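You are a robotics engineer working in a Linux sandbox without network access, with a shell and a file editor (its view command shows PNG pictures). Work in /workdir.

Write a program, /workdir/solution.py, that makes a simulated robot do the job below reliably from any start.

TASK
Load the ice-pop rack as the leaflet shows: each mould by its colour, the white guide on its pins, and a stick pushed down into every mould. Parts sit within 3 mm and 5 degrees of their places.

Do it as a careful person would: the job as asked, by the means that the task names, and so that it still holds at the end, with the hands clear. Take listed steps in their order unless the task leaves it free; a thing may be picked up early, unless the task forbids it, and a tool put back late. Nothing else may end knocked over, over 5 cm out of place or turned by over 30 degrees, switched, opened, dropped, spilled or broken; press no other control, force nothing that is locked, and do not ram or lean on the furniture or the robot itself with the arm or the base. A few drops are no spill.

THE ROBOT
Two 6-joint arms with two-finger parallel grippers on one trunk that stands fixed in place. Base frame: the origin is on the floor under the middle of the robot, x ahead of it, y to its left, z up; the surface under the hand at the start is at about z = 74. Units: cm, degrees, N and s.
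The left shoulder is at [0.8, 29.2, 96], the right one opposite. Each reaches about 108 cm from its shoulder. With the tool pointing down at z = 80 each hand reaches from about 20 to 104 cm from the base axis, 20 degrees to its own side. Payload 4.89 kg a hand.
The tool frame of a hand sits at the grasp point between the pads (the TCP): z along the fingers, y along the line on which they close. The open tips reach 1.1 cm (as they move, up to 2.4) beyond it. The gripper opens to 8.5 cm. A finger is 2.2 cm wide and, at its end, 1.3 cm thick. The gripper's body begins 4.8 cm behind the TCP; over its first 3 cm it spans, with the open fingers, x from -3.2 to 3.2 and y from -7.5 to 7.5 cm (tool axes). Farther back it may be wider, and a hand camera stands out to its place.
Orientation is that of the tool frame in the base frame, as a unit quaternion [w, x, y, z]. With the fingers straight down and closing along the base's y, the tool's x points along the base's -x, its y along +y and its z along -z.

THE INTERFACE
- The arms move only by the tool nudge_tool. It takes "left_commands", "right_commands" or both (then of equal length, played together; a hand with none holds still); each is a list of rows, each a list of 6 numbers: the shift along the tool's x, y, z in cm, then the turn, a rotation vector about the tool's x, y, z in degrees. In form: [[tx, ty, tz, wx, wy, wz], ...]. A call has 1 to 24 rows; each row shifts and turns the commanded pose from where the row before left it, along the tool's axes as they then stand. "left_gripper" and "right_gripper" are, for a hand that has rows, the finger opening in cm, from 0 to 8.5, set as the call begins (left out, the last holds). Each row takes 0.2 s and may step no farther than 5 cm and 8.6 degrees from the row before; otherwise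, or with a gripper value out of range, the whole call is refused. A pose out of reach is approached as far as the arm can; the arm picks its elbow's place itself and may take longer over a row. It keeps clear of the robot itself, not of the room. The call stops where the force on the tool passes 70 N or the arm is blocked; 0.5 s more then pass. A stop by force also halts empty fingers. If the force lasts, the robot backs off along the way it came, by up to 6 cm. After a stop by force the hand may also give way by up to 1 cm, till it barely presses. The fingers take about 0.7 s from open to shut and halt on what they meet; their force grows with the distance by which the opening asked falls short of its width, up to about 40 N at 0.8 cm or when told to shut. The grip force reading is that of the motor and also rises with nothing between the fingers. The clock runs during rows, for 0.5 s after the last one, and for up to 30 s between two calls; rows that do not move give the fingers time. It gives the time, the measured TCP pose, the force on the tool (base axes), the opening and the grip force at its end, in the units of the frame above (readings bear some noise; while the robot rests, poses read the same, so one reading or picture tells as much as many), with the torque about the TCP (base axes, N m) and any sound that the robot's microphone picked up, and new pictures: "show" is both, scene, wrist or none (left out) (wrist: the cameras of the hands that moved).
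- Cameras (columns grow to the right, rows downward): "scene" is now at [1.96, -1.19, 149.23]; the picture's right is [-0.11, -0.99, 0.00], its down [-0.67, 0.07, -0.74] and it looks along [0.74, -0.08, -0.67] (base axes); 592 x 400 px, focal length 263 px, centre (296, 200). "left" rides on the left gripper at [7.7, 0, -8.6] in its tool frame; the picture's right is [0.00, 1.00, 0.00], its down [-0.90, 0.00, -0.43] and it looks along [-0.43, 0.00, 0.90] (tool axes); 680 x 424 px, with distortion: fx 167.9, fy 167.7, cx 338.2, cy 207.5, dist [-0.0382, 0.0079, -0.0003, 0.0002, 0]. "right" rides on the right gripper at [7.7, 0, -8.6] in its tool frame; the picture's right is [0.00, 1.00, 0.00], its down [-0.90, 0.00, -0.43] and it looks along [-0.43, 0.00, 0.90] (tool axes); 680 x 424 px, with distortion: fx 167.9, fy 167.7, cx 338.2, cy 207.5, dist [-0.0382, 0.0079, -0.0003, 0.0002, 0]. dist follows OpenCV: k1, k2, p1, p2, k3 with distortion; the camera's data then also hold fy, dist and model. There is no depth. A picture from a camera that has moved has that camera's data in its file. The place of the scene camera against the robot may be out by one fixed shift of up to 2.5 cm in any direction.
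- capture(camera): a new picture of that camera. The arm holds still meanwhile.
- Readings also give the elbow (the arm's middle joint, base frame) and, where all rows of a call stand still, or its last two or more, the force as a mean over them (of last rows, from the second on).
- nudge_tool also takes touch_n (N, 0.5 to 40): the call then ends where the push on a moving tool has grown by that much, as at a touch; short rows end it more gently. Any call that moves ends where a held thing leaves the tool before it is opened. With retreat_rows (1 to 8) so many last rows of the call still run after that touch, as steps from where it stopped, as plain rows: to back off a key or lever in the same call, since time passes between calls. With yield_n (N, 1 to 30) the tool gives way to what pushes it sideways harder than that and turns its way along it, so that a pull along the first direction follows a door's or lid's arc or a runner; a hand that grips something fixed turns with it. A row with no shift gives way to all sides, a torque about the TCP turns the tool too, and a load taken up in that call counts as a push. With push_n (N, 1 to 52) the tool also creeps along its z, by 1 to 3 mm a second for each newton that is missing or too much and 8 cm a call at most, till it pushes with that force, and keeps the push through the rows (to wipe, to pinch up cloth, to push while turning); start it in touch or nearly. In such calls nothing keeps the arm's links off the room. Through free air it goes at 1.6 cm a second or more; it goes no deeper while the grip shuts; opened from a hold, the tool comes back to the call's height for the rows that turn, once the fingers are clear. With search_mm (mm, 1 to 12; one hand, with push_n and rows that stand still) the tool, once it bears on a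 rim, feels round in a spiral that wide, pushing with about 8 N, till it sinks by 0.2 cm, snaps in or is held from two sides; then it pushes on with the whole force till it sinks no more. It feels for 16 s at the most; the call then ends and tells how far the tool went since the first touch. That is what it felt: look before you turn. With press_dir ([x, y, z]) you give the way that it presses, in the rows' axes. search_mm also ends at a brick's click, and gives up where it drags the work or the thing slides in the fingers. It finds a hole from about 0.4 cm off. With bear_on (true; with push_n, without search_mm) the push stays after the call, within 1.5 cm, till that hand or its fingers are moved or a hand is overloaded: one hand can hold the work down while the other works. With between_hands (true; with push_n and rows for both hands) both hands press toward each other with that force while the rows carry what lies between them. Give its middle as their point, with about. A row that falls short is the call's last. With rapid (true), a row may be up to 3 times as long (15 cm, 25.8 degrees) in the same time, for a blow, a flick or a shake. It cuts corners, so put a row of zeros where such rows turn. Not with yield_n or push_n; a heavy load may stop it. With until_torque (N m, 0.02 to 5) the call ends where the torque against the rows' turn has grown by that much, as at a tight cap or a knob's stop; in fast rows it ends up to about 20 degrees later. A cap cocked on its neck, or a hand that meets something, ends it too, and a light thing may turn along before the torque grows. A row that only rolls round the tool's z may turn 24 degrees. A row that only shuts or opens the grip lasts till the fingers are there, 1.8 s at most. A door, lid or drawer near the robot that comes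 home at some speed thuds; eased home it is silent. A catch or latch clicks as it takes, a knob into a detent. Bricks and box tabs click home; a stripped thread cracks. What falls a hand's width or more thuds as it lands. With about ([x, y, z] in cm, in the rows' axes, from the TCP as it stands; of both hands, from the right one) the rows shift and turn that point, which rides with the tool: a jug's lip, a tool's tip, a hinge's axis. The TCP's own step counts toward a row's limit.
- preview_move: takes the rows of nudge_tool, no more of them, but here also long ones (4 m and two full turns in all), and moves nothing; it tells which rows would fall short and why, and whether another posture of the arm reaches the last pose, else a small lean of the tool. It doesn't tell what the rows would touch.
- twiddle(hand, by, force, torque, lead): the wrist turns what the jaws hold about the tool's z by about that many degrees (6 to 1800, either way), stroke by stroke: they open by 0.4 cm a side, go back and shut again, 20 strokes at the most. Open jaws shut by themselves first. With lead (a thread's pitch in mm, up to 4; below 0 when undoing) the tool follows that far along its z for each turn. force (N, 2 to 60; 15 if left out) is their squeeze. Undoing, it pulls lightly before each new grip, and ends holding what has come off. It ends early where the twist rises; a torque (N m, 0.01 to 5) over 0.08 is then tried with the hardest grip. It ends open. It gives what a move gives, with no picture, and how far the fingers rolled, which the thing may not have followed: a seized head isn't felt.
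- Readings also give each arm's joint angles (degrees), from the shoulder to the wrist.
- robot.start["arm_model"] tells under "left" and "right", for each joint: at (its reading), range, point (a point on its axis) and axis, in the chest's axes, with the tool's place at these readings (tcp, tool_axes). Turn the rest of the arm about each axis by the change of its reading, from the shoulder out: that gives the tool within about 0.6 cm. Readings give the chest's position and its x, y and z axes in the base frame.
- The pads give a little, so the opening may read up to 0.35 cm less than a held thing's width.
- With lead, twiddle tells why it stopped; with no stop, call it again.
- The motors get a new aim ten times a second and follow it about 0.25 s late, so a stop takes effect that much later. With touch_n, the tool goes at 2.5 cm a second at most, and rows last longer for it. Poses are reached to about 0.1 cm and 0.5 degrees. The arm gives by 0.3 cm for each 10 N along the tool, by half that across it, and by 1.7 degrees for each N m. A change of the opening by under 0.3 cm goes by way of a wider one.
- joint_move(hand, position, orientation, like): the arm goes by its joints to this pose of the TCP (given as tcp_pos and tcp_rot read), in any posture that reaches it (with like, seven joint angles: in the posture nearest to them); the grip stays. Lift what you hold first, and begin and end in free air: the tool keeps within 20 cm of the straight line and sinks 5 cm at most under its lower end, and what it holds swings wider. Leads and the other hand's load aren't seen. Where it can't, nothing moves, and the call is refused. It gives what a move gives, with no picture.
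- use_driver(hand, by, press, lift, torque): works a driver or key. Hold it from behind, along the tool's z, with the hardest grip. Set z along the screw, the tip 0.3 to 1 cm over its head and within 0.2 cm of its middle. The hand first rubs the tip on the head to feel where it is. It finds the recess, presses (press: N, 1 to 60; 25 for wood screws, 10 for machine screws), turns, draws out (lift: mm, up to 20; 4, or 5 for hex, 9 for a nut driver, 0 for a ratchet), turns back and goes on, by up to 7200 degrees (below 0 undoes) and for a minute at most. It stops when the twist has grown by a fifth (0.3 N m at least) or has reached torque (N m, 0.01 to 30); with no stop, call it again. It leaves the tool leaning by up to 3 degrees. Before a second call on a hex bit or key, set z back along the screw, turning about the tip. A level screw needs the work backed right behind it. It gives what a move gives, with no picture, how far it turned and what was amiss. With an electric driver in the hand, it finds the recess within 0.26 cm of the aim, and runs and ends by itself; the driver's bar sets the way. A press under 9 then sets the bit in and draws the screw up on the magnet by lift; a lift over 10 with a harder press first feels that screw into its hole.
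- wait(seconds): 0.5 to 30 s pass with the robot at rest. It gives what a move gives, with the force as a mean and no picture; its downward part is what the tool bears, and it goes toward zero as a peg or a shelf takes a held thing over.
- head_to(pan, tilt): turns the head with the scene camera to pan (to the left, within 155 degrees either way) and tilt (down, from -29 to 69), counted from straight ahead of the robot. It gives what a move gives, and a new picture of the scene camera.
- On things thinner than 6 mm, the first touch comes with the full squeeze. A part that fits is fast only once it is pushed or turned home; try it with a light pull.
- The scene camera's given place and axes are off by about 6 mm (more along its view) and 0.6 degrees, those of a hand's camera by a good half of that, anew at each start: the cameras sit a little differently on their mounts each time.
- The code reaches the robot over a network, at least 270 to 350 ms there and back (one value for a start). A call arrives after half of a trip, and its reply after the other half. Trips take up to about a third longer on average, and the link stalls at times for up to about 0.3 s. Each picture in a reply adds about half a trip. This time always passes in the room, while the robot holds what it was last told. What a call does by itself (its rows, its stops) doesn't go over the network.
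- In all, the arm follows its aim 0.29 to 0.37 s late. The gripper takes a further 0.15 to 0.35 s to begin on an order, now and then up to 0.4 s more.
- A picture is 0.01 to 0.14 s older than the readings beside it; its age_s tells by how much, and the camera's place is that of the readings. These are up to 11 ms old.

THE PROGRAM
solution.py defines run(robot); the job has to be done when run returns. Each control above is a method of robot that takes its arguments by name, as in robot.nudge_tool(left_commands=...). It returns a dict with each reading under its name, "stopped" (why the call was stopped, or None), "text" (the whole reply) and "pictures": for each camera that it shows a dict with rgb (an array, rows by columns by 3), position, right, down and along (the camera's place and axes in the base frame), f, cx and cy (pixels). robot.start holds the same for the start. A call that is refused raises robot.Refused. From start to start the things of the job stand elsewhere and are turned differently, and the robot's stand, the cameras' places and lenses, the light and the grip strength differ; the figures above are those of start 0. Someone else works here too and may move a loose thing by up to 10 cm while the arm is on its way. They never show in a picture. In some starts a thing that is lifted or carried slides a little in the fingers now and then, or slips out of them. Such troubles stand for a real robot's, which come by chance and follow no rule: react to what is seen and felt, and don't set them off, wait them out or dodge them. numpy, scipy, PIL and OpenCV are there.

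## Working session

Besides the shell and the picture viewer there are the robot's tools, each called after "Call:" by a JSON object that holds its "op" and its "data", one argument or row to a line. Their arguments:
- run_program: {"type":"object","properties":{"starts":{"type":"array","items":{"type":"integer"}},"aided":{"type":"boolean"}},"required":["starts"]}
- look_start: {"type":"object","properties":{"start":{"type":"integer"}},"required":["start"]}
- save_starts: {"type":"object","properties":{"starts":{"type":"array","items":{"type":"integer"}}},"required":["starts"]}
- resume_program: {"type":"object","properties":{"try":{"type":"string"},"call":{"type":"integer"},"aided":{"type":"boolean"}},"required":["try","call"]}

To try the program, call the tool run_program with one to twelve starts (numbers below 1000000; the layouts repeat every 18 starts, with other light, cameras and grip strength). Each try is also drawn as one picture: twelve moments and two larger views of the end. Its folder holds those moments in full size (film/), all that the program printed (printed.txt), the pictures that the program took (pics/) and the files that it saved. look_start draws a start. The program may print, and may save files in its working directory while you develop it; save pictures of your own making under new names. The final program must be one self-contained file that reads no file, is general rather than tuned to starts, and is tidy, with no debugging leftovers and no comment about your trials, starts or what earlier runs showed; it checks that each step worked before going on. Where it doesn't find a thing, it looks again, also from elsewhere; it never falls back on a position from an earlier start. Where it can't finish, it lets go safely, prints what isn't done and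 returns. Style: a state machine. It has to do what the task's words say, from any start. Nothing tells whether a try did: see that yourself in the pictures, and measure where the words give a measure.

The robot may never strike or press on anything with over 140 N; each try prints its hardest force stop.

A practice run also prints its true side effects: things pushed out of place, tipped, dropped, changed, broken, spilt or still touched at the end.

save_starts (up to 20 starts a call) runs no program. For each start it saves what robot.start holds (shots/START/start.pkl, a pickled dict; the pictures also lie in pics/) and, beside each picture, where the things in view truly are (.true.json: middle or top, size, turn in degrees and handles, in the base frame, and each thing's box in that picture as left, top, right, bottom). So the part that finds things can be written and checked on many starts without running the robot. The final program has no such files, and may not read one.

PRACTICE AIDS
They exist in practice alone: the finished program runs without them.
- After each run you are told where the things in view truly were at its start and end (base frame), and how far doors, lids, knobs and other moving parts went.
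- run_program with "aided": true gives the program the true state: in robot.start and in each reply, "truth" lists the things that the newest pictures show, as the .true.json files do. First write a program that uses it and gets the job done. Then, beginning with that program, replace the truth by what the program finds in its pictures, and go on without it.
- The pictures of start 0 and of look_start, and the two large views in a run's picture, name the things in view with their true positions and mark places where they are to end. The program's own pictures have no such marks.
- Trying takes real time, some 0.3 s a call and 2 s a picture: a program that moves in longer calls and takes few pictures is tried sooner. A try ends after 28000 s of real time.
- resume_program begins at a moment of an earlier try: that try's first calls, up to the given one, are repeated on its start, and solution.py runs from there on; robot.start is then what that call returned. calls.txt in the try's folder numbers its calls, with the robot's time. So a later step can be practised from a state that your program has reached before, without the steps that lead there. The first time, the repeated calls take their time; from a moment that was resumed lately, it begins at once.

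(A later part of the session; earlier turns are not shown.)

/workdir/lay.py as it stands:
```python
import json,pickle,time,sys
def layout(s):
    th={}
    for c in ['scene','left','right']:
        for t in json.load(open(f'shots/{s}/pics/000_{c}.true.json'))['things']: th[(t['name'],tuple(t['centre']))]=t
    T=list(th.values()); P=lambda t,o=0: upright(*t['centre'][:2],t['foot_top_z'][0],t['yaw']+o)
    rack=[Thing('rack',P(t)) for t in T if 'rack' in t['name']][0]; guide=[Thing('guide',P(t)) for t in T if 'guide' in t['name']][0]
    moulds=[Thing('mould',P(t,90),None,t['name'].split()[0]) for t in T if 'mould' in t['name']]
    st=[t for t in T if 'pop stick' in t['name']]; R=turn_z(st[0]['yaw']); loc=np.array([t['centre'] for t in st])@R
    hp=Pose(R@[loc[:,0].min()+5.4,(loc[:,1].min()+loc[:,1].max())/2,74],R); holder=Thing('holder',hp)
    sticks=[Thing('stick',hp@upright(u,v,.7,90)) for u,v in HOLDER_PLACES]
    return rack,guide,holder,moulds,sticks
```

```bash
cd /workdir && cat src/50*.py src/52*.py src/60*.py dev/trace.py tplan.py rl.py load.py
```

```text
# ----------------------------------------------------------------------------- the robot

ROWS_PER_CALL = 24


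class Rig:
    """The robot, moved through poses of its tools in the base frame."""

    def __init__(self, robot):
        self.robot, self.reading = robot, robot.start
        self.aim = {hand: self.pose(hand) for hand in HANDS}

    def pose(self, hand):
        w, x, y, z = self.reading[f"{hand}_tcp_rot"]
        return Pose(self.reading[f"{hand}_tcp_pos"], Rotation.from_quat([x, y, z, w]).as_matrix())

    def opening(self, hand):
        return self.reading[f"{hand}_opening"]

    def force(self, hand):
        return np.array(self.reading.get(f"{hand}_mean force") or self.reading[f"{hand}_contact_force"])

    def follow(self, hand, poses, rest=0, opening=None, touch=None, look=False):
        """Play a row for each pose and then rest; True where the hand got to the last pose."""
        start = self.aim[hand]
        aims = [start] + poses + (poses[-1:] or [start]) * rest
        steps = [a.inverse() @ b for a, b in zip(aims, aims[1:])]
        rows = [[round(float(v), 5) for v in (*s.p, *rotvec_of(s.R))] for s in steps]
        options = {f"{hand}_gripper": opening, "touch_n": touch}
        options = {name: float(value) for name, value in options.items() if value is not None}
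        while rows:
            batch, rows = rows[:ROWS_PER_CALL], rows[ROWS_PER_CALL:]
            show = "wrist" if look and not rows else "none"
            self.reading = self.robot.nudge_tool(**{f"{hand}_commands": batch}, show=show, **options)
            options.pop(f"{hand}_gripper", None)
            if self.reading["stopped"]:
                break
        return self._track_aim(hand, start, aims[-1], 0.7 * look)

    def _track_aim(self, hand, start, end, trust):
        """Keep the aim equal to the robot's commanded pose, which no reading gives."""
        now, stopped = self.pose(hand), self.reading["stopped"]
        slip = rotvec_of(end.R.T @ now.R)
        if stopped and "row's line" in stopped:
            way = unit(end.p - start.p)
            self.aim[hand] = start.shifted(way * ((now.p - start.p) @ way))
        elif stopped or np.linalg.norm(now.p - end.p) > 2.0 or np.linalg.norm(slip) > 5.0:
            self.aim[hand] = now
        else:
            self.aim[hand] = Pose(end.p + trust * (now.p - end.p), end.R @ turn(trust * slip))
            return True
        return False

    def move(self, hand, pose, step=4.6, **options):
        return self.follow(hand, glide(self.aim[hand], pose, step), **options)

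    def sink(self, hand, depths, touch):
        """Go straight down, to one of the depths with each row; True where nothing was touched."""
        return self.follow(hand, [self.aim[hand].raised(-depth) for depth in depths], rest=1, touch=touch)

    def set_fingers(self, hand, opening):
        self.follow(hand, [], rest=4, opening=opening)

    def picture(self, hand):
        """The picture that the last move brought, else a new one."""
        if hand not in (self.reading.get("pictures") or {}):
            self.follow(hand, [], rest=2, look=True)
        return self.reading["pictures"][hand]


PARKING = {"left": Pose((40, 45, 108), tool_axes(0, 0)), "right": Pose((36, -30, 108), tool_axes(0, 0))}


class Body:
    """The robot in its world: it travels along planned routes and takes views."""

    def __init__(self, robot, world):
        self.rig, self.world = Rig(robot), world
        self.planner = Planner(world, {hand: Arm(hand, robot.start) for hand in HANDS})
        self.cameras = {hand: Camera(robot.start["pictures"][hand]) for hand in HANDS}
        self.grippers = {hand: Thing("gripper", self.rig.pose(hand)) for hand in HANDS}

    def load(self, hand):
        return [thing for thing in self.world.things() if thing.carrier is self.grippers[hand]]

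    def view(self, hand):
        picture = self.rig.picture(hand)
        self.grippers[hand].put(self.rig.pose(hand))
        return View(picture, self.cameras[hand], self.rig.pose(hand), self.rig.opening(hand))

    def _route(self, hand, start, end, opening):
        load = self.load(hand)
        balls = [hand_balls(opening)] + [box.balls() for thing in load for box in thing.boxes(thing.local)]
        return self.planner.space(load).route(hand, start, end, np.vstack(balls))

    def _go(self, hand, pose, opening=None, look=False):
        start, width = self.rig.aim[hand], self.rig.opening(hand) if opening is None else opening
        route = self._route(hand, start, pose, width)
        if route is None:
            legs = [self._route(hand, start, PARKING[hand], width), self._route(hand, PARKING[hand], pose, width)]
            route = None if None in legs else legs[0] + legs[1]
        return route is not None and self.rig.follow(hand, route, rest=2 * look, opening=opening, look=look)

    def park(self, hand):
        return np.linalg.norm(self.rig.pose(hand).p - PARKING[hand].p) < 2 or self._go(hand, PARKING[hand])

    def travel(self, hand, pose, opening=None, look=False):
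        """Take the hand to a pose, once the other one is out of the way; True where it got there."""
        return self.park(HANDS[hand == "left"]) and self._go(hand, pose, opening, look)

    def views_from(self, stations):
        """A view from each hand and pose that can be reached."""
        return [self.view(hand) for hand, pose in filter(None, stations)
                if self.travel(hand, pose, FULL_OPENING, look=True)]

    def views_of(self, target, hands=HANDS, yaws=(0,), distance=23):
        space = self.planner.space()
        return self.views_from([space.vantage(target, hands, yaw, distance) for yaw in yaws])


# ------------------------------------------------------------------------------- the job

OVERVIEWS = [(hand, Pose((x, y, 104), tool_axes(0, 0))) for hand, y in (("left", 20), ("right", -20)) for x in (64, 86)]
SIDE_VIEWS = [(hand, Pose((x, y, 100), tool_axes(0, tilt)))
              for hand, y in (("right", -32), ("right", 0), ("left", 6), ("left", 34)) for x, tilt in ((72, 0), (90, 20))]
ROUND_ABOUT = (70, 0, -70)
TRIAL_OFFSETS = [(0, 0), (0, 0), (0.3, 0), (-0.3, 0), (0, 0.25), (0, -0.25), (0.6, 0), (-0.6, 0), (0, 0.5), (0, -0.5)]
MOST_SETBACKS = 30
GIVE = 0.015              # cm that the arm gives for each N across the tool


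class State(Enum):
    SURVEY = "survey"
    CHOOSE = "choose"
    APPROACH = "approach"
    GRASP = "grasp"
    CARRY = "carry"
    INSERT = "insert"
    RELEASE = "release"
    SEARCH = "search"
    INSPECT = "inspect"
    LEAVE = "leave"
    DONE = "done"


class Job:
    """The state machine: each state is a method that returns the next state."""

    def __init__(self, robot):
        self.world = World()
        self.body = Body(robot, self.world)
        self.rig, self.planner = self.body.rig, self.body.planner
        self.transfer = self.origin = None
        self.missing = []
        self.setbacks = 0

    def run(self):
        state = State.SURVEY
        while state is not State.DONE:
            state = getattr(self, state.value)()

    def setback(self, trouble, state):
        print(trouble)
        self.setbacks += 1
        return state if self.setbacks < MOST_SETBACKS else State.LEAVE

    # ---- shorthands for the transfer in hand

    @property
    def thing(self):
        return self.transfer.thing

    @property
    def hand(self):
        return self.transfer.grasp.hand

    @property
    def how(self):
        return HANDLING[self.thing.kind]

    def holding(self):
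        width = self.transfer.grasp.width
        return abs(self.rig.opening(self.hand) - width) < min(0.45, width / 2)

    def rise_to(self, height, **options):
        """Straight up, gently at first, till the tool is at that height."""
        start = self.rig.aim[self.hand]
        poses = [start.raised(by) for by in (0.2, 0.6, 1.4) if start.p[2] + by < height] or [start]
        poses += glide(poses[-1], poses[-1].raised(max(0, height - poses[-1].p[2])), step=3.0)
        return self.rig.follow(self.hand, poses, **options)

    def carry_height(self):
        return TABLE_Z + self.how.carry + self.transfer.grasp.tool.p[2]

    def tool_for(self, height):
        """The tool's pose that has the held thing upright over its goal, its foot at that height."""
        goal = self.transfer.goal
        if self.transfer.final:
            goal = self.world.rack.pose @ goal
        return goal.raised(TABLE_Z + height - goal.p[2]) @ self.thing.local.inverse()

    def foot_height(self):
        return (self.rig.pose(self.hand) @ self.thing.local).p[2] - TABLE_Z

    # ---- the states

    def survey(self):
        """Find all parts, the cameras' mounts, the colours and the free parts of the table."""
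        world, body = self.world, self.body
        views = body.views_from(OVERVIEWS)
        if not world.find_missing(views):
            views += body.views_from(SIDE_VIEWS)
            world.find_missing(views)
        world.table = Table(views, world.things())
        if world.rack.pose is not None:
            views += body.views_of(world.rack.pose(TOP["rack"] * UP), ["right"], ROUND_ABOUT)
        if world.guide.pose is not None:
            views += body.views_of(world.guide.pose.p, ["right"], distance=28)
        if world.moulds:
            middle = np.mean([mould.pose(TOP["mould"] * UP) for mould in world.moulds], 0)
            views += body.views_of(middle, ["left"], ROUND_ABOUT, distance=21)
        world.calibrate(views, list(body.cameras.values()))
        if not world.find_missing(views):
            self.setbacks += MOST_SETBACKS // 4
            return self.setback("Not all parts were found.", State.SURVEY)
        world.read_colours(views)
        world.table = Table(views, world.things())
        return State.CHOOSE

    def choose(self):
        """Plan the next transfer, in the leaflet's order."""
        steps = self.world.steps_left()
        if not steps:
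            return State.INSPECT
        if self.missing:
            return State.SEARCH
        early = self.planner.early_transfer() if steps[0][0].kind == "mould" else None
        self.transfer = early or self.planner.next_transfer(steps[0])
        if self.transfer is None:
            print(f"No way was found to move a {steps[0][0].name}.")
            return State.LEAVE
        if self.transfer.final:
            self.transfer.goal = self.world.rack.pose.inverse() @ self.transfer.goal
        return State.APPROACH

    def approach(self):
        """Bring the open hand over the thing and down, looking each time whether it is still there."""
        thing, grasp = self.thing, self.transfer.grasp
        planned = grasp.on(thing.pose)
        if not self.body.travel(self.hand, planned.raised(self.carry_height() - planned.p[2]), grasp.opening, look=True):
            return self.setback(f"The hand didn't get to the {thing.name}.", State.CHOOSE)
        for height in (self.how.look, None):
            there = self.world.track(thing, self.body.view(self.hand))
            if there is False or np.linalg.norm(grasp.on(thing.pose).p - planned.p) > 1.0:
                self.rise_to(self.carry_height())
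                self.missing += [thing.root] if there is False else []
                return self.setback(f"The {thing.name} isn't where it was.", State.CHOOSE)
            if height:
                self.rig.move(self.hand, grasp.on(thing.pose).raised(height), step=3.0, rest=2, look=True)
        return State.GRASP

    def grasp(self):
        """Close on the thing and lift it."""
        thing, grasp, hand = self.thing, self.transfer.grasp, self.hand
        tool, self.origin = grasp.on(thing.pose), (thing.local, thing.carrier)
        self.rig.move(hand, tool.raised(self.how.look - 1.0))
        if self.rig.sink(hand, np.linspace(0, self.how.look - 1.0, 11)[1:], touch=4.0):
            self.rig.move(hand, tool, rest=2, look=True)
            miss = self.rig.pose(hand).inverse()(tool.p)
            self.rig.set_fingers(hand, 0.0)
            if self.holding():
                thing.local, thing.carrier = grasp.tool.inverse().shifted(miss * [1, 0, 1]), self.body.grippers[hand]
                if self.lift(tool.p[2] + 1.2) and self.lift(self.carry_height()):
                    if thing.kind == "stick" and not self.holding():
                        thing.local, thing.carrier = self.origin
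                        self.rise_to(self.carry_height())
                        return self.setback("The stick left the fingers in the lift.", State.CHOOSE)
                    return State.CARRY
                self.rig.move(hand, tool, step=1.0, touch=4.0)
                thing.local, thing.carrier = self.origin
            self.rig.set_fingers(hand, grasp.opening)
        self.rise_to(self.carry_height())
        return self.setback(f"The {thing.name} wasn't gripped.", State.CHOOSE)

    def lift(self, height):
        """Lift the thing; False where something else comes along with it."""
        self.rise_to(height, rest=5)
        return -self.rig.force(self.hand)[2] < self.how.weight + 1.2

    def lost(self):
        self.thing.put(self.rig.pose(self.hand) @ self.thing.local)
        self.rise_to(self.carry_height())
        self.missing.append(self.thing)
        return self.setback(f"The {self.thing.name} left the fingers.", State.SEARCH)

    def carry(self):
        """Bring the thing over its goal."""
        arrived = self.holding() and self.body.travel(self.hand, self.tool_for(self.how.carry), look=True)
        if not arrived:
            self.rig.follow(self.hand, [], rest=4)
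        if not self.holding():
            return self.lost()
        return State.INSERT if arrived else self.setback(f"The {self.thing.name} didn't get to its goal.", State.CARRY)

    def take_sight(self):
        """Measure the thing in the fingers and the rack below it."""
        view = self.body.view(self.hand)
        self.world.track_held(self.thing, view, self.transfer.grasp.tool.R[:, 1], self.how.grip)
        return self.world.track(self.world.rack, view) is not False or not self.transfer.final

    def lower(self, entry, seat):
        """Down till the thing bears on something, slowly where it enters and where it arrives."""
        heights = np.r_[np.arange(entry + 0.65, entry - 1.2, -0.15), np.arange(entry - 1.2, seat + 0.8, -0.5)]
        heights = np.r_[heights[heights > seat + 0.8], np.arange(seat + 0.8, seat - 0.5, -0.15)]
        unloaded = self.rig.force(self.hand)
        for _ in range(6):
            depths = self.foot_height() - heights
            self.rig.sink(self.hand, depths[depths > 0.05], self.how.touch)
            if not self.holding() or self.press(unloaded) or self.foot_height() < seat - 0.9:
                return

    def press(self, unloaded):
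        """A few small steps down that give way to sideways pushes; True where the thing bears."""
        push = np.zeros(3)
        for _ in range(4):
            self.rig.move(self.hand, self.rig.aim[self.hand].shifted(GIVE * push * [1, 1, 0] - 0.15 * UP), rest=3)
            push = self.rig.force(self.hand) - unloaded
            if push[2] > min(max(self.how.touch, 1.5 * math.hypot(*push[:2])), 3 * self.how.touch):
                return True
        return False

    def insert(self):
        """Lower the thing till it stands at its goal; where it meets something sooner, try anew."""
        hand, how, final = self.hand, self.how, self.transfer.final
        seat = self.transfer.goal.p[2] - (0 if final else TABLE_Z)
        entry = how.entry if final else seat
        self.take_sight()
        self.rig.move(hand, self.tool_for(how.carry))
        for offset in TRIAL_OFFSETS:
            self.rig.move(hand, self.tool_for(entry + 1.2), step=2.0, rest=2, look=True)
            if not self.holding():
                return self.lost()
            self.take_sight()
            tool = self.tool_for(entry + 0.8)
            self.rig.move(hand, tool.shifted((tool @ self.thing.local).R @ (*offset, 0)), rest=2)
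            self.lower(entry, seat)
            if not self.holding():
                return self.lost()
            if self.foot_height() < seat + 0.5:
                return State.RELEASE
            print(f"The {self.thing.name} stopped {self.foot_height() - seat:.1f} cm above its place.")
            self.rise_to(self.rig.aim[hand].p[2] + entry + 1.2 - self.foot_height())
        self.rise_to(self.carry_height())
        return State.LEAVE

    def release(self):
        """Let go, draw back and see whether the thing stands where it should."""
        thing, transfer = self.thing, self.transfer
        self.rig.set_fingers(self.hand, transfer.grasp.opening)
        thing.local, thing.carrier = transfer.goal, self.world.rack if transfer.final else None
        self.rise_to(self.carry_height(), rest=2, look=True)
        if self.world.stands(thing, self.body.view(self.hand)) is False:
            print(f"The {thing.name} doesn't stand where it was put.")
        return State.CHOOSE

    def search(self):
        """Look for a thing that has been moved or lost."""
        thing = self.missing[-1]
        middle, views = thing.pose.p * [1, 1, 0] + (TABLE_Z + 5) * UP, []
        for yaw in (0, 60, -60):
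            views += self.body.views_of(middle, yaws=[yaw], distance=30)
            if views and thing.kind != "stick" and self.world.find(thing, views, middle, (14, 14)):
                self.missing.pop()
                return State.CHOOSE
        print(f"The {thing.name} wasn't found again.")
        return State.LEAVE

    def inspect(self):
        self.body.views_of(self.world.rack.pose(GUIDE_SEAT * UP), yaws=(40, -40))
        return State.LEAVE

    def leave(self):
        for hand in HANDS:
            self.body.park(hand)
        left = [thing.name for step in self.world.steps_left() for thing in step]
        print("Not in the rack: " + ", ".join(left) if left else "The rack is loaded.")
        return State.DONE


def run(robot):
    Job(robot).run()


# ======================================================================== development only
import pickle, traceback, time as _time
_T = open("trace.txt", "w"); _LOG = []
np.set_printoptions(precision=2, suppress=True, linewidth=200)
class _Proxy:
    def __init__(s, robot): s._r = robot; s.start = robot.start; s.Refused = robot.Refused; s.n = 0; s.t = 0; s.keep("start", {}, robot.start)
    def keep(s, name, kw, r):
        d = {k: v for k, v in r.items() if k != "pictures"}
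        d["pictures"] = {h: {k: v for k, v in p.items() if k != "rgb"} for h, p in (r.get("pictures") or {}).items()}
        d["call"] = (name, kw); _LOG.append(d); s.t = r["time"]; s.last = r
    def __getattr__(s, name):
        f = getattr(s._r, name)
        def g(**kw):
            r = f(**kw); s.n += 1; s.keep(name, kw, r)
            heard = [l for l in r["text"].splitlines() if "heard" in l]
            if (r["stopped"] and "row's line" not in r["stopped"]) or heard:
                h = "left" if "left_commands" in kw else "right"
                _note("  STOP", str(r["stopped"])[:60], heard, np.array(r[h + "_tcp_pos"]), "F", np.array(r[h + "_contact_force"]), r[h + "_opening"])
            return r
        return g
def _note(*a):
    print(f"[{_P.n} {_P.t:.0f}]", *a, file=_T, flush=True)
def _truth(thing):
    T = [t for t in _P.last.get("truth") or [] if t["name"].endswith({"holder": "xx", "tray": "xx"}.get(thing.kind, thing.kind))]
    if not T or thing.pose is None: return ""
    c = thing.pose(UP * {"rack": 5.9, "mould": 4.75, "guide": 1.7, "stick": 5.7}[thing.kind])
    t = min(T, key=lambda t: np.linalg.norm(np.array(t["centre"]) - c))
    return f"err {c - t['centre']} lean {thing.pose.lean:.1f}/{t['tilt']} dyaw {wrap(thing.pose.yaw - t['yaw'], 90):.1f}"
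_adjust = adjust; _last = []
def adjust(fits, *a, **k):
    _adjust(fits, *a, **k); _last.extend(fits)
def _wrap(cls, name):
    f = getattr(cls, name)
    def g(self, thing, *a, **k):
        _last.clear(); r = f(self, thing, *a, **k)
        _note("  " + name, thing.name, r, *(f"{x.support:.2f}/{x.sought} d{x.change}" for x in _last[:1] + sorted(_last[1:], key=lambda x: -x.support)[:1]), _truth(thing), *([f"local {thing.local.p}"] if name == "track_held" else []))
        return r
    setattr(cls, name, g)
for _n in ("track", "track_held", "stands", "find"): _wrap(World, _n)
def _state(name):
    f = getattr(Job, name)
    def g(self):
        t0 = _time.process_time(); r = f(self); t = self.transfer; extra = ""
        if name == "choose" and r is State.APPROACH:
            g_ = t.grasp; extra = f"{t.thing.name} at {t.thing.pose.p} {g_.hand} w{g_.width} tilt {np.degrees(np.arcsin(-g_.tool.R[2,0])):.0f} yaw {g_.on(t.thing.pose).yaw:.0f} cost {t.cost:.1f} final {t.final} goal {t.goal.p}"
        if name == "survey": extra = str({h: c.error for h, c in self.body.cameras.items()})
        _note(name.upper(), "->", r.name, f"cpu {_time.process_time() - t0:.1f}", extra)
        _LOG[-1]["world"] = [(x.kind, x.flavour, x.pose.p, x.pose.R, x.carrier and x.carrier.kind) for x in self.world.things()]
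        _LOG[-1]["errors"] = {h: c.error.copy() for h, c in self.body.cameras.items()}
        return r
    setattr(Job, name, g)
for _s in State:
    if _s is not State.DONE: _state(_s.value)
_press = Job.press
def _p(self, unloaded):
    n = _P.n; h0 = self.foot_height(); r = _press(self, unloaded)
    _note(f"  press {r} {h0:.2f}->{self.foot_height():.2f}", *(np.round(np.array(x.get(self.hand + "_mean force", [0, 0, 0])) - unloaded, 1) for x in _LOG[n + 1:])); return r
Job.press = _p
_print = print
def print(*a, **k):
    _print(*a, **k)
    if "file" not in k: _note("  PRINT", *a)
_run = run
def run(robot):
    global _P
    _P = _Proxy(robot)
    try: _run(_P)
    except Exception: _print(traceback.format_exc()[-900:]); _note(traceback.format_exc())
    pickle.dump(_LOG, open("log.pkl", "wb"))
exec(open('load.py').read())
d=pickle.load(open('shots/16/start.pkl','rb')); arms={h:Arm(h,d) for h in HANDS}
def desc(t): 
    g=t.grasp; tl=t.goal@g.tool
    return f"{t.thing.name[0]}:{g.hand[0]}{'L' if g.width in(5.2,4.0,1.0) else 'F'}{np.degrees(np.arcsin(-g.tool.R[2,0])):.0f}/{tl.yaw:.0f}={t.cost:.1f}"+('' if t.final else f'>>{t.goal.p[:2]}')
for s in map(int,sys.argv[1:]):
    av,cams=load_views(glob.glob(f'runs/00[67]_start{s}/log.pkl')[0]); vs=[v for v in av if v.tag!='start']
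    w=World(); w.find_missing(vs[:4]); w.calibrate(vs,list(cams.values())); w.find_missing(vs); w.read_colours(vs); w.table=Table(vs,w.things())
    P=Planner(w,arms); t0=time.time(); out=[]; t=P.early_transfer(); at={'left':Pose((40,45,108),tool_axes(0,0)),'right':Pose((36,-30,108),tool_axes(0,0))}
    while w.steps_left():
        t=t or P.next_transfer(w.steps_left()[0])
        if t is None: out.append('NONE '+w.steps_left()[0][0].name); break
        g=t.grasp; c=TABLE_Z+HANDLING[t.thing.kind].carry; a=g.on(t.thing.pose).raised(c-t.thing.pose.p[2]); b=(t.goal@g.tool).raised(c-t.goal.p[2])
        r1=P.space().route(g.hand,at[g.hand],a,hand_balls(g.opening)); load=np.vstack([x.balls() for x in t.thing.boxes(g.tool.inverse())])
        r2=P.space([t.thing]).route(g.hand,a,b,np.vstack([hand_balls(g.width),load])); at[g.hand]=b
        out.append(desc(t)+f'[{len(r1) if r1 else None},{len(r2) if r2 else None}]'); t.thing.put(t.goal,w.rack if t.final else None); t=None
    print(s,' '.join(out),round(time.time()-t0,1))
exec(open('/workdir/load.py').read())
class Run:
        s.path=path if '/' in path else 'runs/'+path; s.L=pickle.load(open(s.path+'/log.pkl','rb')); s.cams={}
        F=[f for f in sorted(glob.glob(s.path+'/pics/*.png'),key=lambda f:int(f.split('/')[-1].split('_')[0])) if 'scene' not in f and '/000_' not in f]; s.files=dict(zip(s.pics(),F))
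        s.err=next((r['errors'] for r in reversed(s.L) if 'errors' in r),None)
    def view(s,i,h=None):
        r=s.L[i]; h=h or [k for k in r['pictures'] if k!='scene'][0]; p=dict(r['pictures'][h])
        p['rgb']=np.array(Image.open(s.files[i]).convert('RGB'))
        if h not in s.cams:
            s.cams[h]=Camera(p)
            if s.err: s.cams[h].error=s.err[h].copy()
        v=View(p,s.cams[h],tool_of(r,h),r[h+'_opening']); v.hand=h; v.i=i; v.truth=r.get('truth'); v.opening=r[h+'_opening']; return v
    def pics(s): return [i for i,r in enumerate(s.L) if i and any(k!='scene' for k in r['pictures'])]
    def world(s,i):
        for r in s.L[i::-1]:
            if 'world' in r: return [(k,f,Pose(p,R),c) for k,f,p,R,c in r['world']]
def crop(v,box,z=4,pts=()):
    x0,y0,x1,y1=box; im=cv2.resize(v.rgb[y0:y1,x0:x1],None,fx=z,fy=z,interpolation=cv2.INTER_CUBIC)
    for px,col in pts:
        for p in px: cv2.circle(im,tuple(np.int32(((p-[x0,y0]+.5)*z-.5)*16)),int(16*1.3),col,-1,cv2.LINE_AA,4)
    return im
def grips(R,kind):
    """(held pose by world+measured tool, pad axis, picture indices before first stop/open)"""
    out=[]
    for i,r in enumerate(R.L):
        kw=r['call'][1]
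        for h in HANDS:
            if kw.get(h+'_gripper')==0.0:
                t=tool_of(r,h); k,f,p,c=min([w for w in R.world(i-1) if w[0] in HANDLING],key=lambda w:np.linalg.norm(w[2](HANDLING[w[0]].grip*UP)-t.p))
                if k!=kind: continue
                held=t.inverse()@p; g=min([g for g in grasps_of(kind) if g.twist==0],key=lambda g:np.linalg.norm(rotvec_of(g.tool.R@held.R))); nom=g.tool.inverse()
                d=held(HANDLING[k].grip*UP)-nom(HANDLING[k].grip*UP); rv=rotvec_of(held.R@nom.R.T)
                gp=nom(HANDLING[k].grip*UP); Rr=turn([0,rv[1],0])@nom.R; held=Pose(gp+d*[1,0,1]-Rr@(HANDLING[k].grip*UP),Rr)
                js=[]
                for j in range(i+1,len(R.L)):
                    if R.L[j]['stopped'] or R.L[j]['call'][1].get(h+'_gripper'): break
                    if R.L[j]['pictures']: js.append(j)
                out.append((held,g,js,f))
    return out
def mkworld(R,i):
    w=World(); W=R.world(i); sticks=[]
    for k,f,p,c in W:
        if k in('rack','guide','holder','tray') and c is None: getattr(w,k).put(p)
    it=iter(w.sticks)
    for k,f,p,c in W:
        car={None:None,'rack':w.rack,'holder':w.holder,'gripper':None}[c]
        if k=='mould': m=Thing('mould',flavour=f); m.put(p,car); w.moulds.append(m)
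        if k=='stick': next(it).put(p,car)
        if k=='guide': w.guide.put(p,car)
    return w
def show_fit(v,fit,box,z=4,reach=.15):
    s=sight(v,fit.edges,fit.pose,reach,fit.boxes); P=fit.edges.at(fit.pose).points; f=(unit((fit.pose.inverse()(v.eye.p)-fit.edges.points)*[1,1,0])*fit.edges.outward).sum(1)
    k=v.sees(P,fit.boxes)&(f>=fit.edges.facing[:,0])&(f<=fit.edges.facing[:,1]); good=np.abs(s.linearise(fit.pose)[0])<.9
    return crop(v,box,z,[(v.project(P[k]),(255,0,0)),(s.pixels[good],(0,255,255))])
import glob,pickle,json,time,sys
for _f in sorted(glob.glob('/workdir/src/*.py')): exec(compile(open(_f).read(),_f,'exec'))
exec(open('/workdir/lay.py').read())
from PIL import Image
np.set_printoptions(precision=2,suppress=True,linewidth=170)
def tool_of(r,h):
    w,x,y,z=r[h+'_tcp_rot']; return Pose(r[h+'_tcp_pos'],Rotation.from_quat([x,y,z,w]).as_matrix())
def load_views(path):
    cams={}; out=[]
    for i,r in enumerate(pickle.load(open(path,'rb'))):
        for h,p in (r.get('pictures') or {}).items():
            if h=='scene': continue
            cams.setdefault(h,Camera(p)); v=View(p,cams[h],tool_of(r,h),r[h+'_opening']); v.tag=r.get('tag','start'); v.hand=h; v.i=i; v.truth=r.get('truth'); out.append(v)
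    return out,cams
def sheet(ims,cols,out='/tmp/a.png',scale=1):
    ims=[np.clip(i,0,255).astype(np.uint8) for i in ims]; ims=[np.dstack([i]*3) if i.ndim==2 else i for i in ims]
    ims=[cv2.resize(i,None,fx=scale,fy=scale,interpolation=cv2.INTER_CUBIC if scale>1 else cv2.INTER_AREA) for i in ims]
    h=max(i.shape[0] for i in ims); w=max(i.shape[1] for i in ims); W=np.zeros((h*((len(ims)+cols-1)//cols),w*cols,3),np.uint8)
    for k,i in enumerate(ims): W[k//cols*h:k//cols*h+i.shape[0],k%cols*w:k%cols*w+i.shape[1]]=i
    Image.fromarray(W).save(out)
```

View /workdir/start0/pics/000_scene.png

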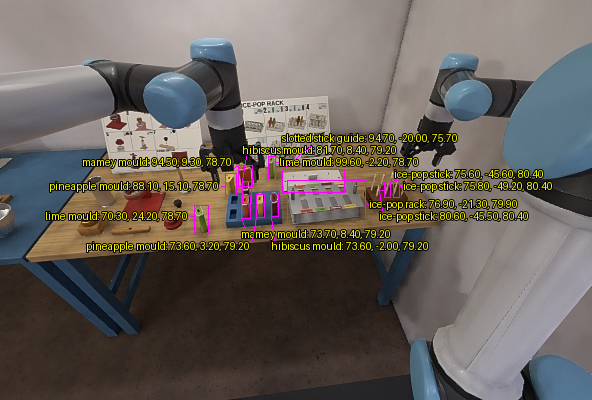

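```bash
cd /workdir && ls runs runs/012_start12 runs/012_start12/film && cat lay.py && cat ev.py && cat build.sh && cat t22.py
```

```text
runs:
002_start1
003_start16
004_start16
005_start7
006_start0
006_start1
006_start2
006_start3
006_start4
006_start5
006_start6
006_start7
006_start8
007_start0
007_start1
007_start7
008_start0
008_start1
008_start7
009_start2
009_start3
009_start4
009_start5
009_start6
009_start8
010_start7
011_start0
011_start1
011_start10
011_start11
011_start7
011_start9
012_start12
012_start13
012_start14
012_start15
012_start16
012_start17
012_start2
012_start3
012_start4
012_start5
012_start6
012_start8

runs/012_start12:
calls.txt
film
film.png
log.pkl
pics
printed.txt
solution.py
trace.txt

runs/012_start12/film:
00_0s.png
01_18s.png
02_37s.png
03_70s.png
04_90s.png
05_104s.png
06_125s.png
07_143s.png
08_168s.png
09_201s.png
10_224s.png
11_262s.png
import json,pickle,time,sys
def layout(s):
    th={}
    for c in ['scene','left','right']:
        for t in json.load(open(f'shots/{s}/pics/000_{c}.true.json'))['things']: th[(t['name'],tuple(t['centre']))]=t
    T=list(th.values()); P=lambda t,o=0: upright(*t['centre'][:2],t['foot_top_z'][0],t['yaw']+o)
    rack=[Thing('rack',P(t)) for t in T if 'rack' in t['name']][0]; guide=[Thing('guide',P(t)) for t in T if 'guide' in t['name']][0]
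    moulds=[Thing('mould',P(t,90),None,t['name'].split()[0]) for t in T if 'mould' in t['name']]
    st=[t for t in T if 'pop stick' in t['name']]; R=turn_z(st[0]['yaw']); loc=np.array([t['centre'] for t in st])@R
    hp=Pose(R@[loc[:,0].min()+5.4,(loc[:,1].min()+loc[:,1].max())/2,74],R); holder=Thing('holder',hp)
    sticks=[Thing('stick',hp@upright(u,v,.7,90)) for u,v in HOLDER_PLACES]
    return rack,guide,holder,moulds,sticks
exec(open('rl.py').read())
R=Run(sys.argv[1])
for i in range(int(sys.argv[2]),int(sys.argv[3])+1):
    r=R.L[i]; kw=r['call'][1]; h='left' if 'left_commands' in kw else 'right'; rows=np.array(kw.get(h+'_commands',[[0]*6]))
    print(i,'%.1f'%r['time'],h[0],len(rows),rows.sum(0)[:3],{k:v for k,v in kw.items() if 'comm' not in k and v!='none'},np.array(r[h+'_tcp_pos']),'F',np.array(r.get(h+'_mean force') or r[h+'_contact_force']),'op',r[h+'_opening'],r[h+'_gripper_force'],(r['stopped'] or '')[:70],[l for l in r['text'].splitlines() if 'heard' in l or 'sound' in l])
#!/bin/bash
# build.sh [dev files...]: solution.py = src/*.py (+ dev files)
cd /workdir; cat src/*.py "$@" > solution.py; python3 -c "import ast;ast.parse(open('solution.py').read())" && wc -l solution.py
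exec(open('rl.py').read())
RUNS=['011_start%d'%k for k in (0,1,7,9,10,11)]+['012_start%d'%k for k in (2,3,4,5,6,8,12,13,14,15,16,17)]
def held_cases(R,kind):
    """(local pose assumed at the grasp, grasp, picture indices while held)"""
    import re
    out=[]; T=open(R.path+'/trace.txt').read().splitlines()
    for n,l in enumerate(T):
        if 'GRASP -> CARRY' in l:
            i=int(re.match(r'\[(\d+)',l)[1]); a=int(re.match(r'\[(\d+)',[x for x in T[:n] if 'APPROACH -> GRASP' in x][-1])[1])
            k,f,p,c=[w for w in R.world(i) if w[3]=='gripper'][0]
            if k!=kind: continue
            h=R.view(a).hand; local=R.view(a).tool.inverse()@p; e=next((m for m in range(n+1,len(T)) if ' -> ' in T[m] and 'CARRY -> INSERT' not in T[m]),n)
            js=[int(re.match(r'\[(\d+)',x)[1]) for x in T[n:e] if 'track_held' in x]
            out.append((local,f,js,a))
    return out
if __name__=='__main__':
  kind=sys.argv[1]; bad=0; n=0; t0=time.time(); E=[]
  for run in RUNS:
    R=Run(run)
    for local,f,js,a in held_cases(R,kind):
        g=Thing('gripper'); m=Thing(kind,local,g,f)
        for j in js[:2]:
            v=R.view(j); g.put(v.tool); w=World(); r=w.track_held(m,v,type('G',(),dict(tool=local.inverse(),grip=HANDLING[kind].grip)))
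            c=m.pose(UP*(4.75 if kind=='mould' else 1.7)); t=min([t for t in v.truth if t['name'].endswith(kind)],key=lambda t:np.linalg.norm(c-t['centre'])); e=c-t['centre']; n+=1; E.append(e)
            dy=wrap(m.pose.yaw-t['yaw'],90)
            if not r or abs(e).max()>.25 or abs(m.pose.lean-t['tilt'])>1.6 or abs(dy)>1.5: print(run,j,f,r,e,'%.1f'%m.pose.lean,t['tilt'],'%.1f'%dy)
  print(n,np.std(E,0),np.mean(E,0),time.time()-t0)
```

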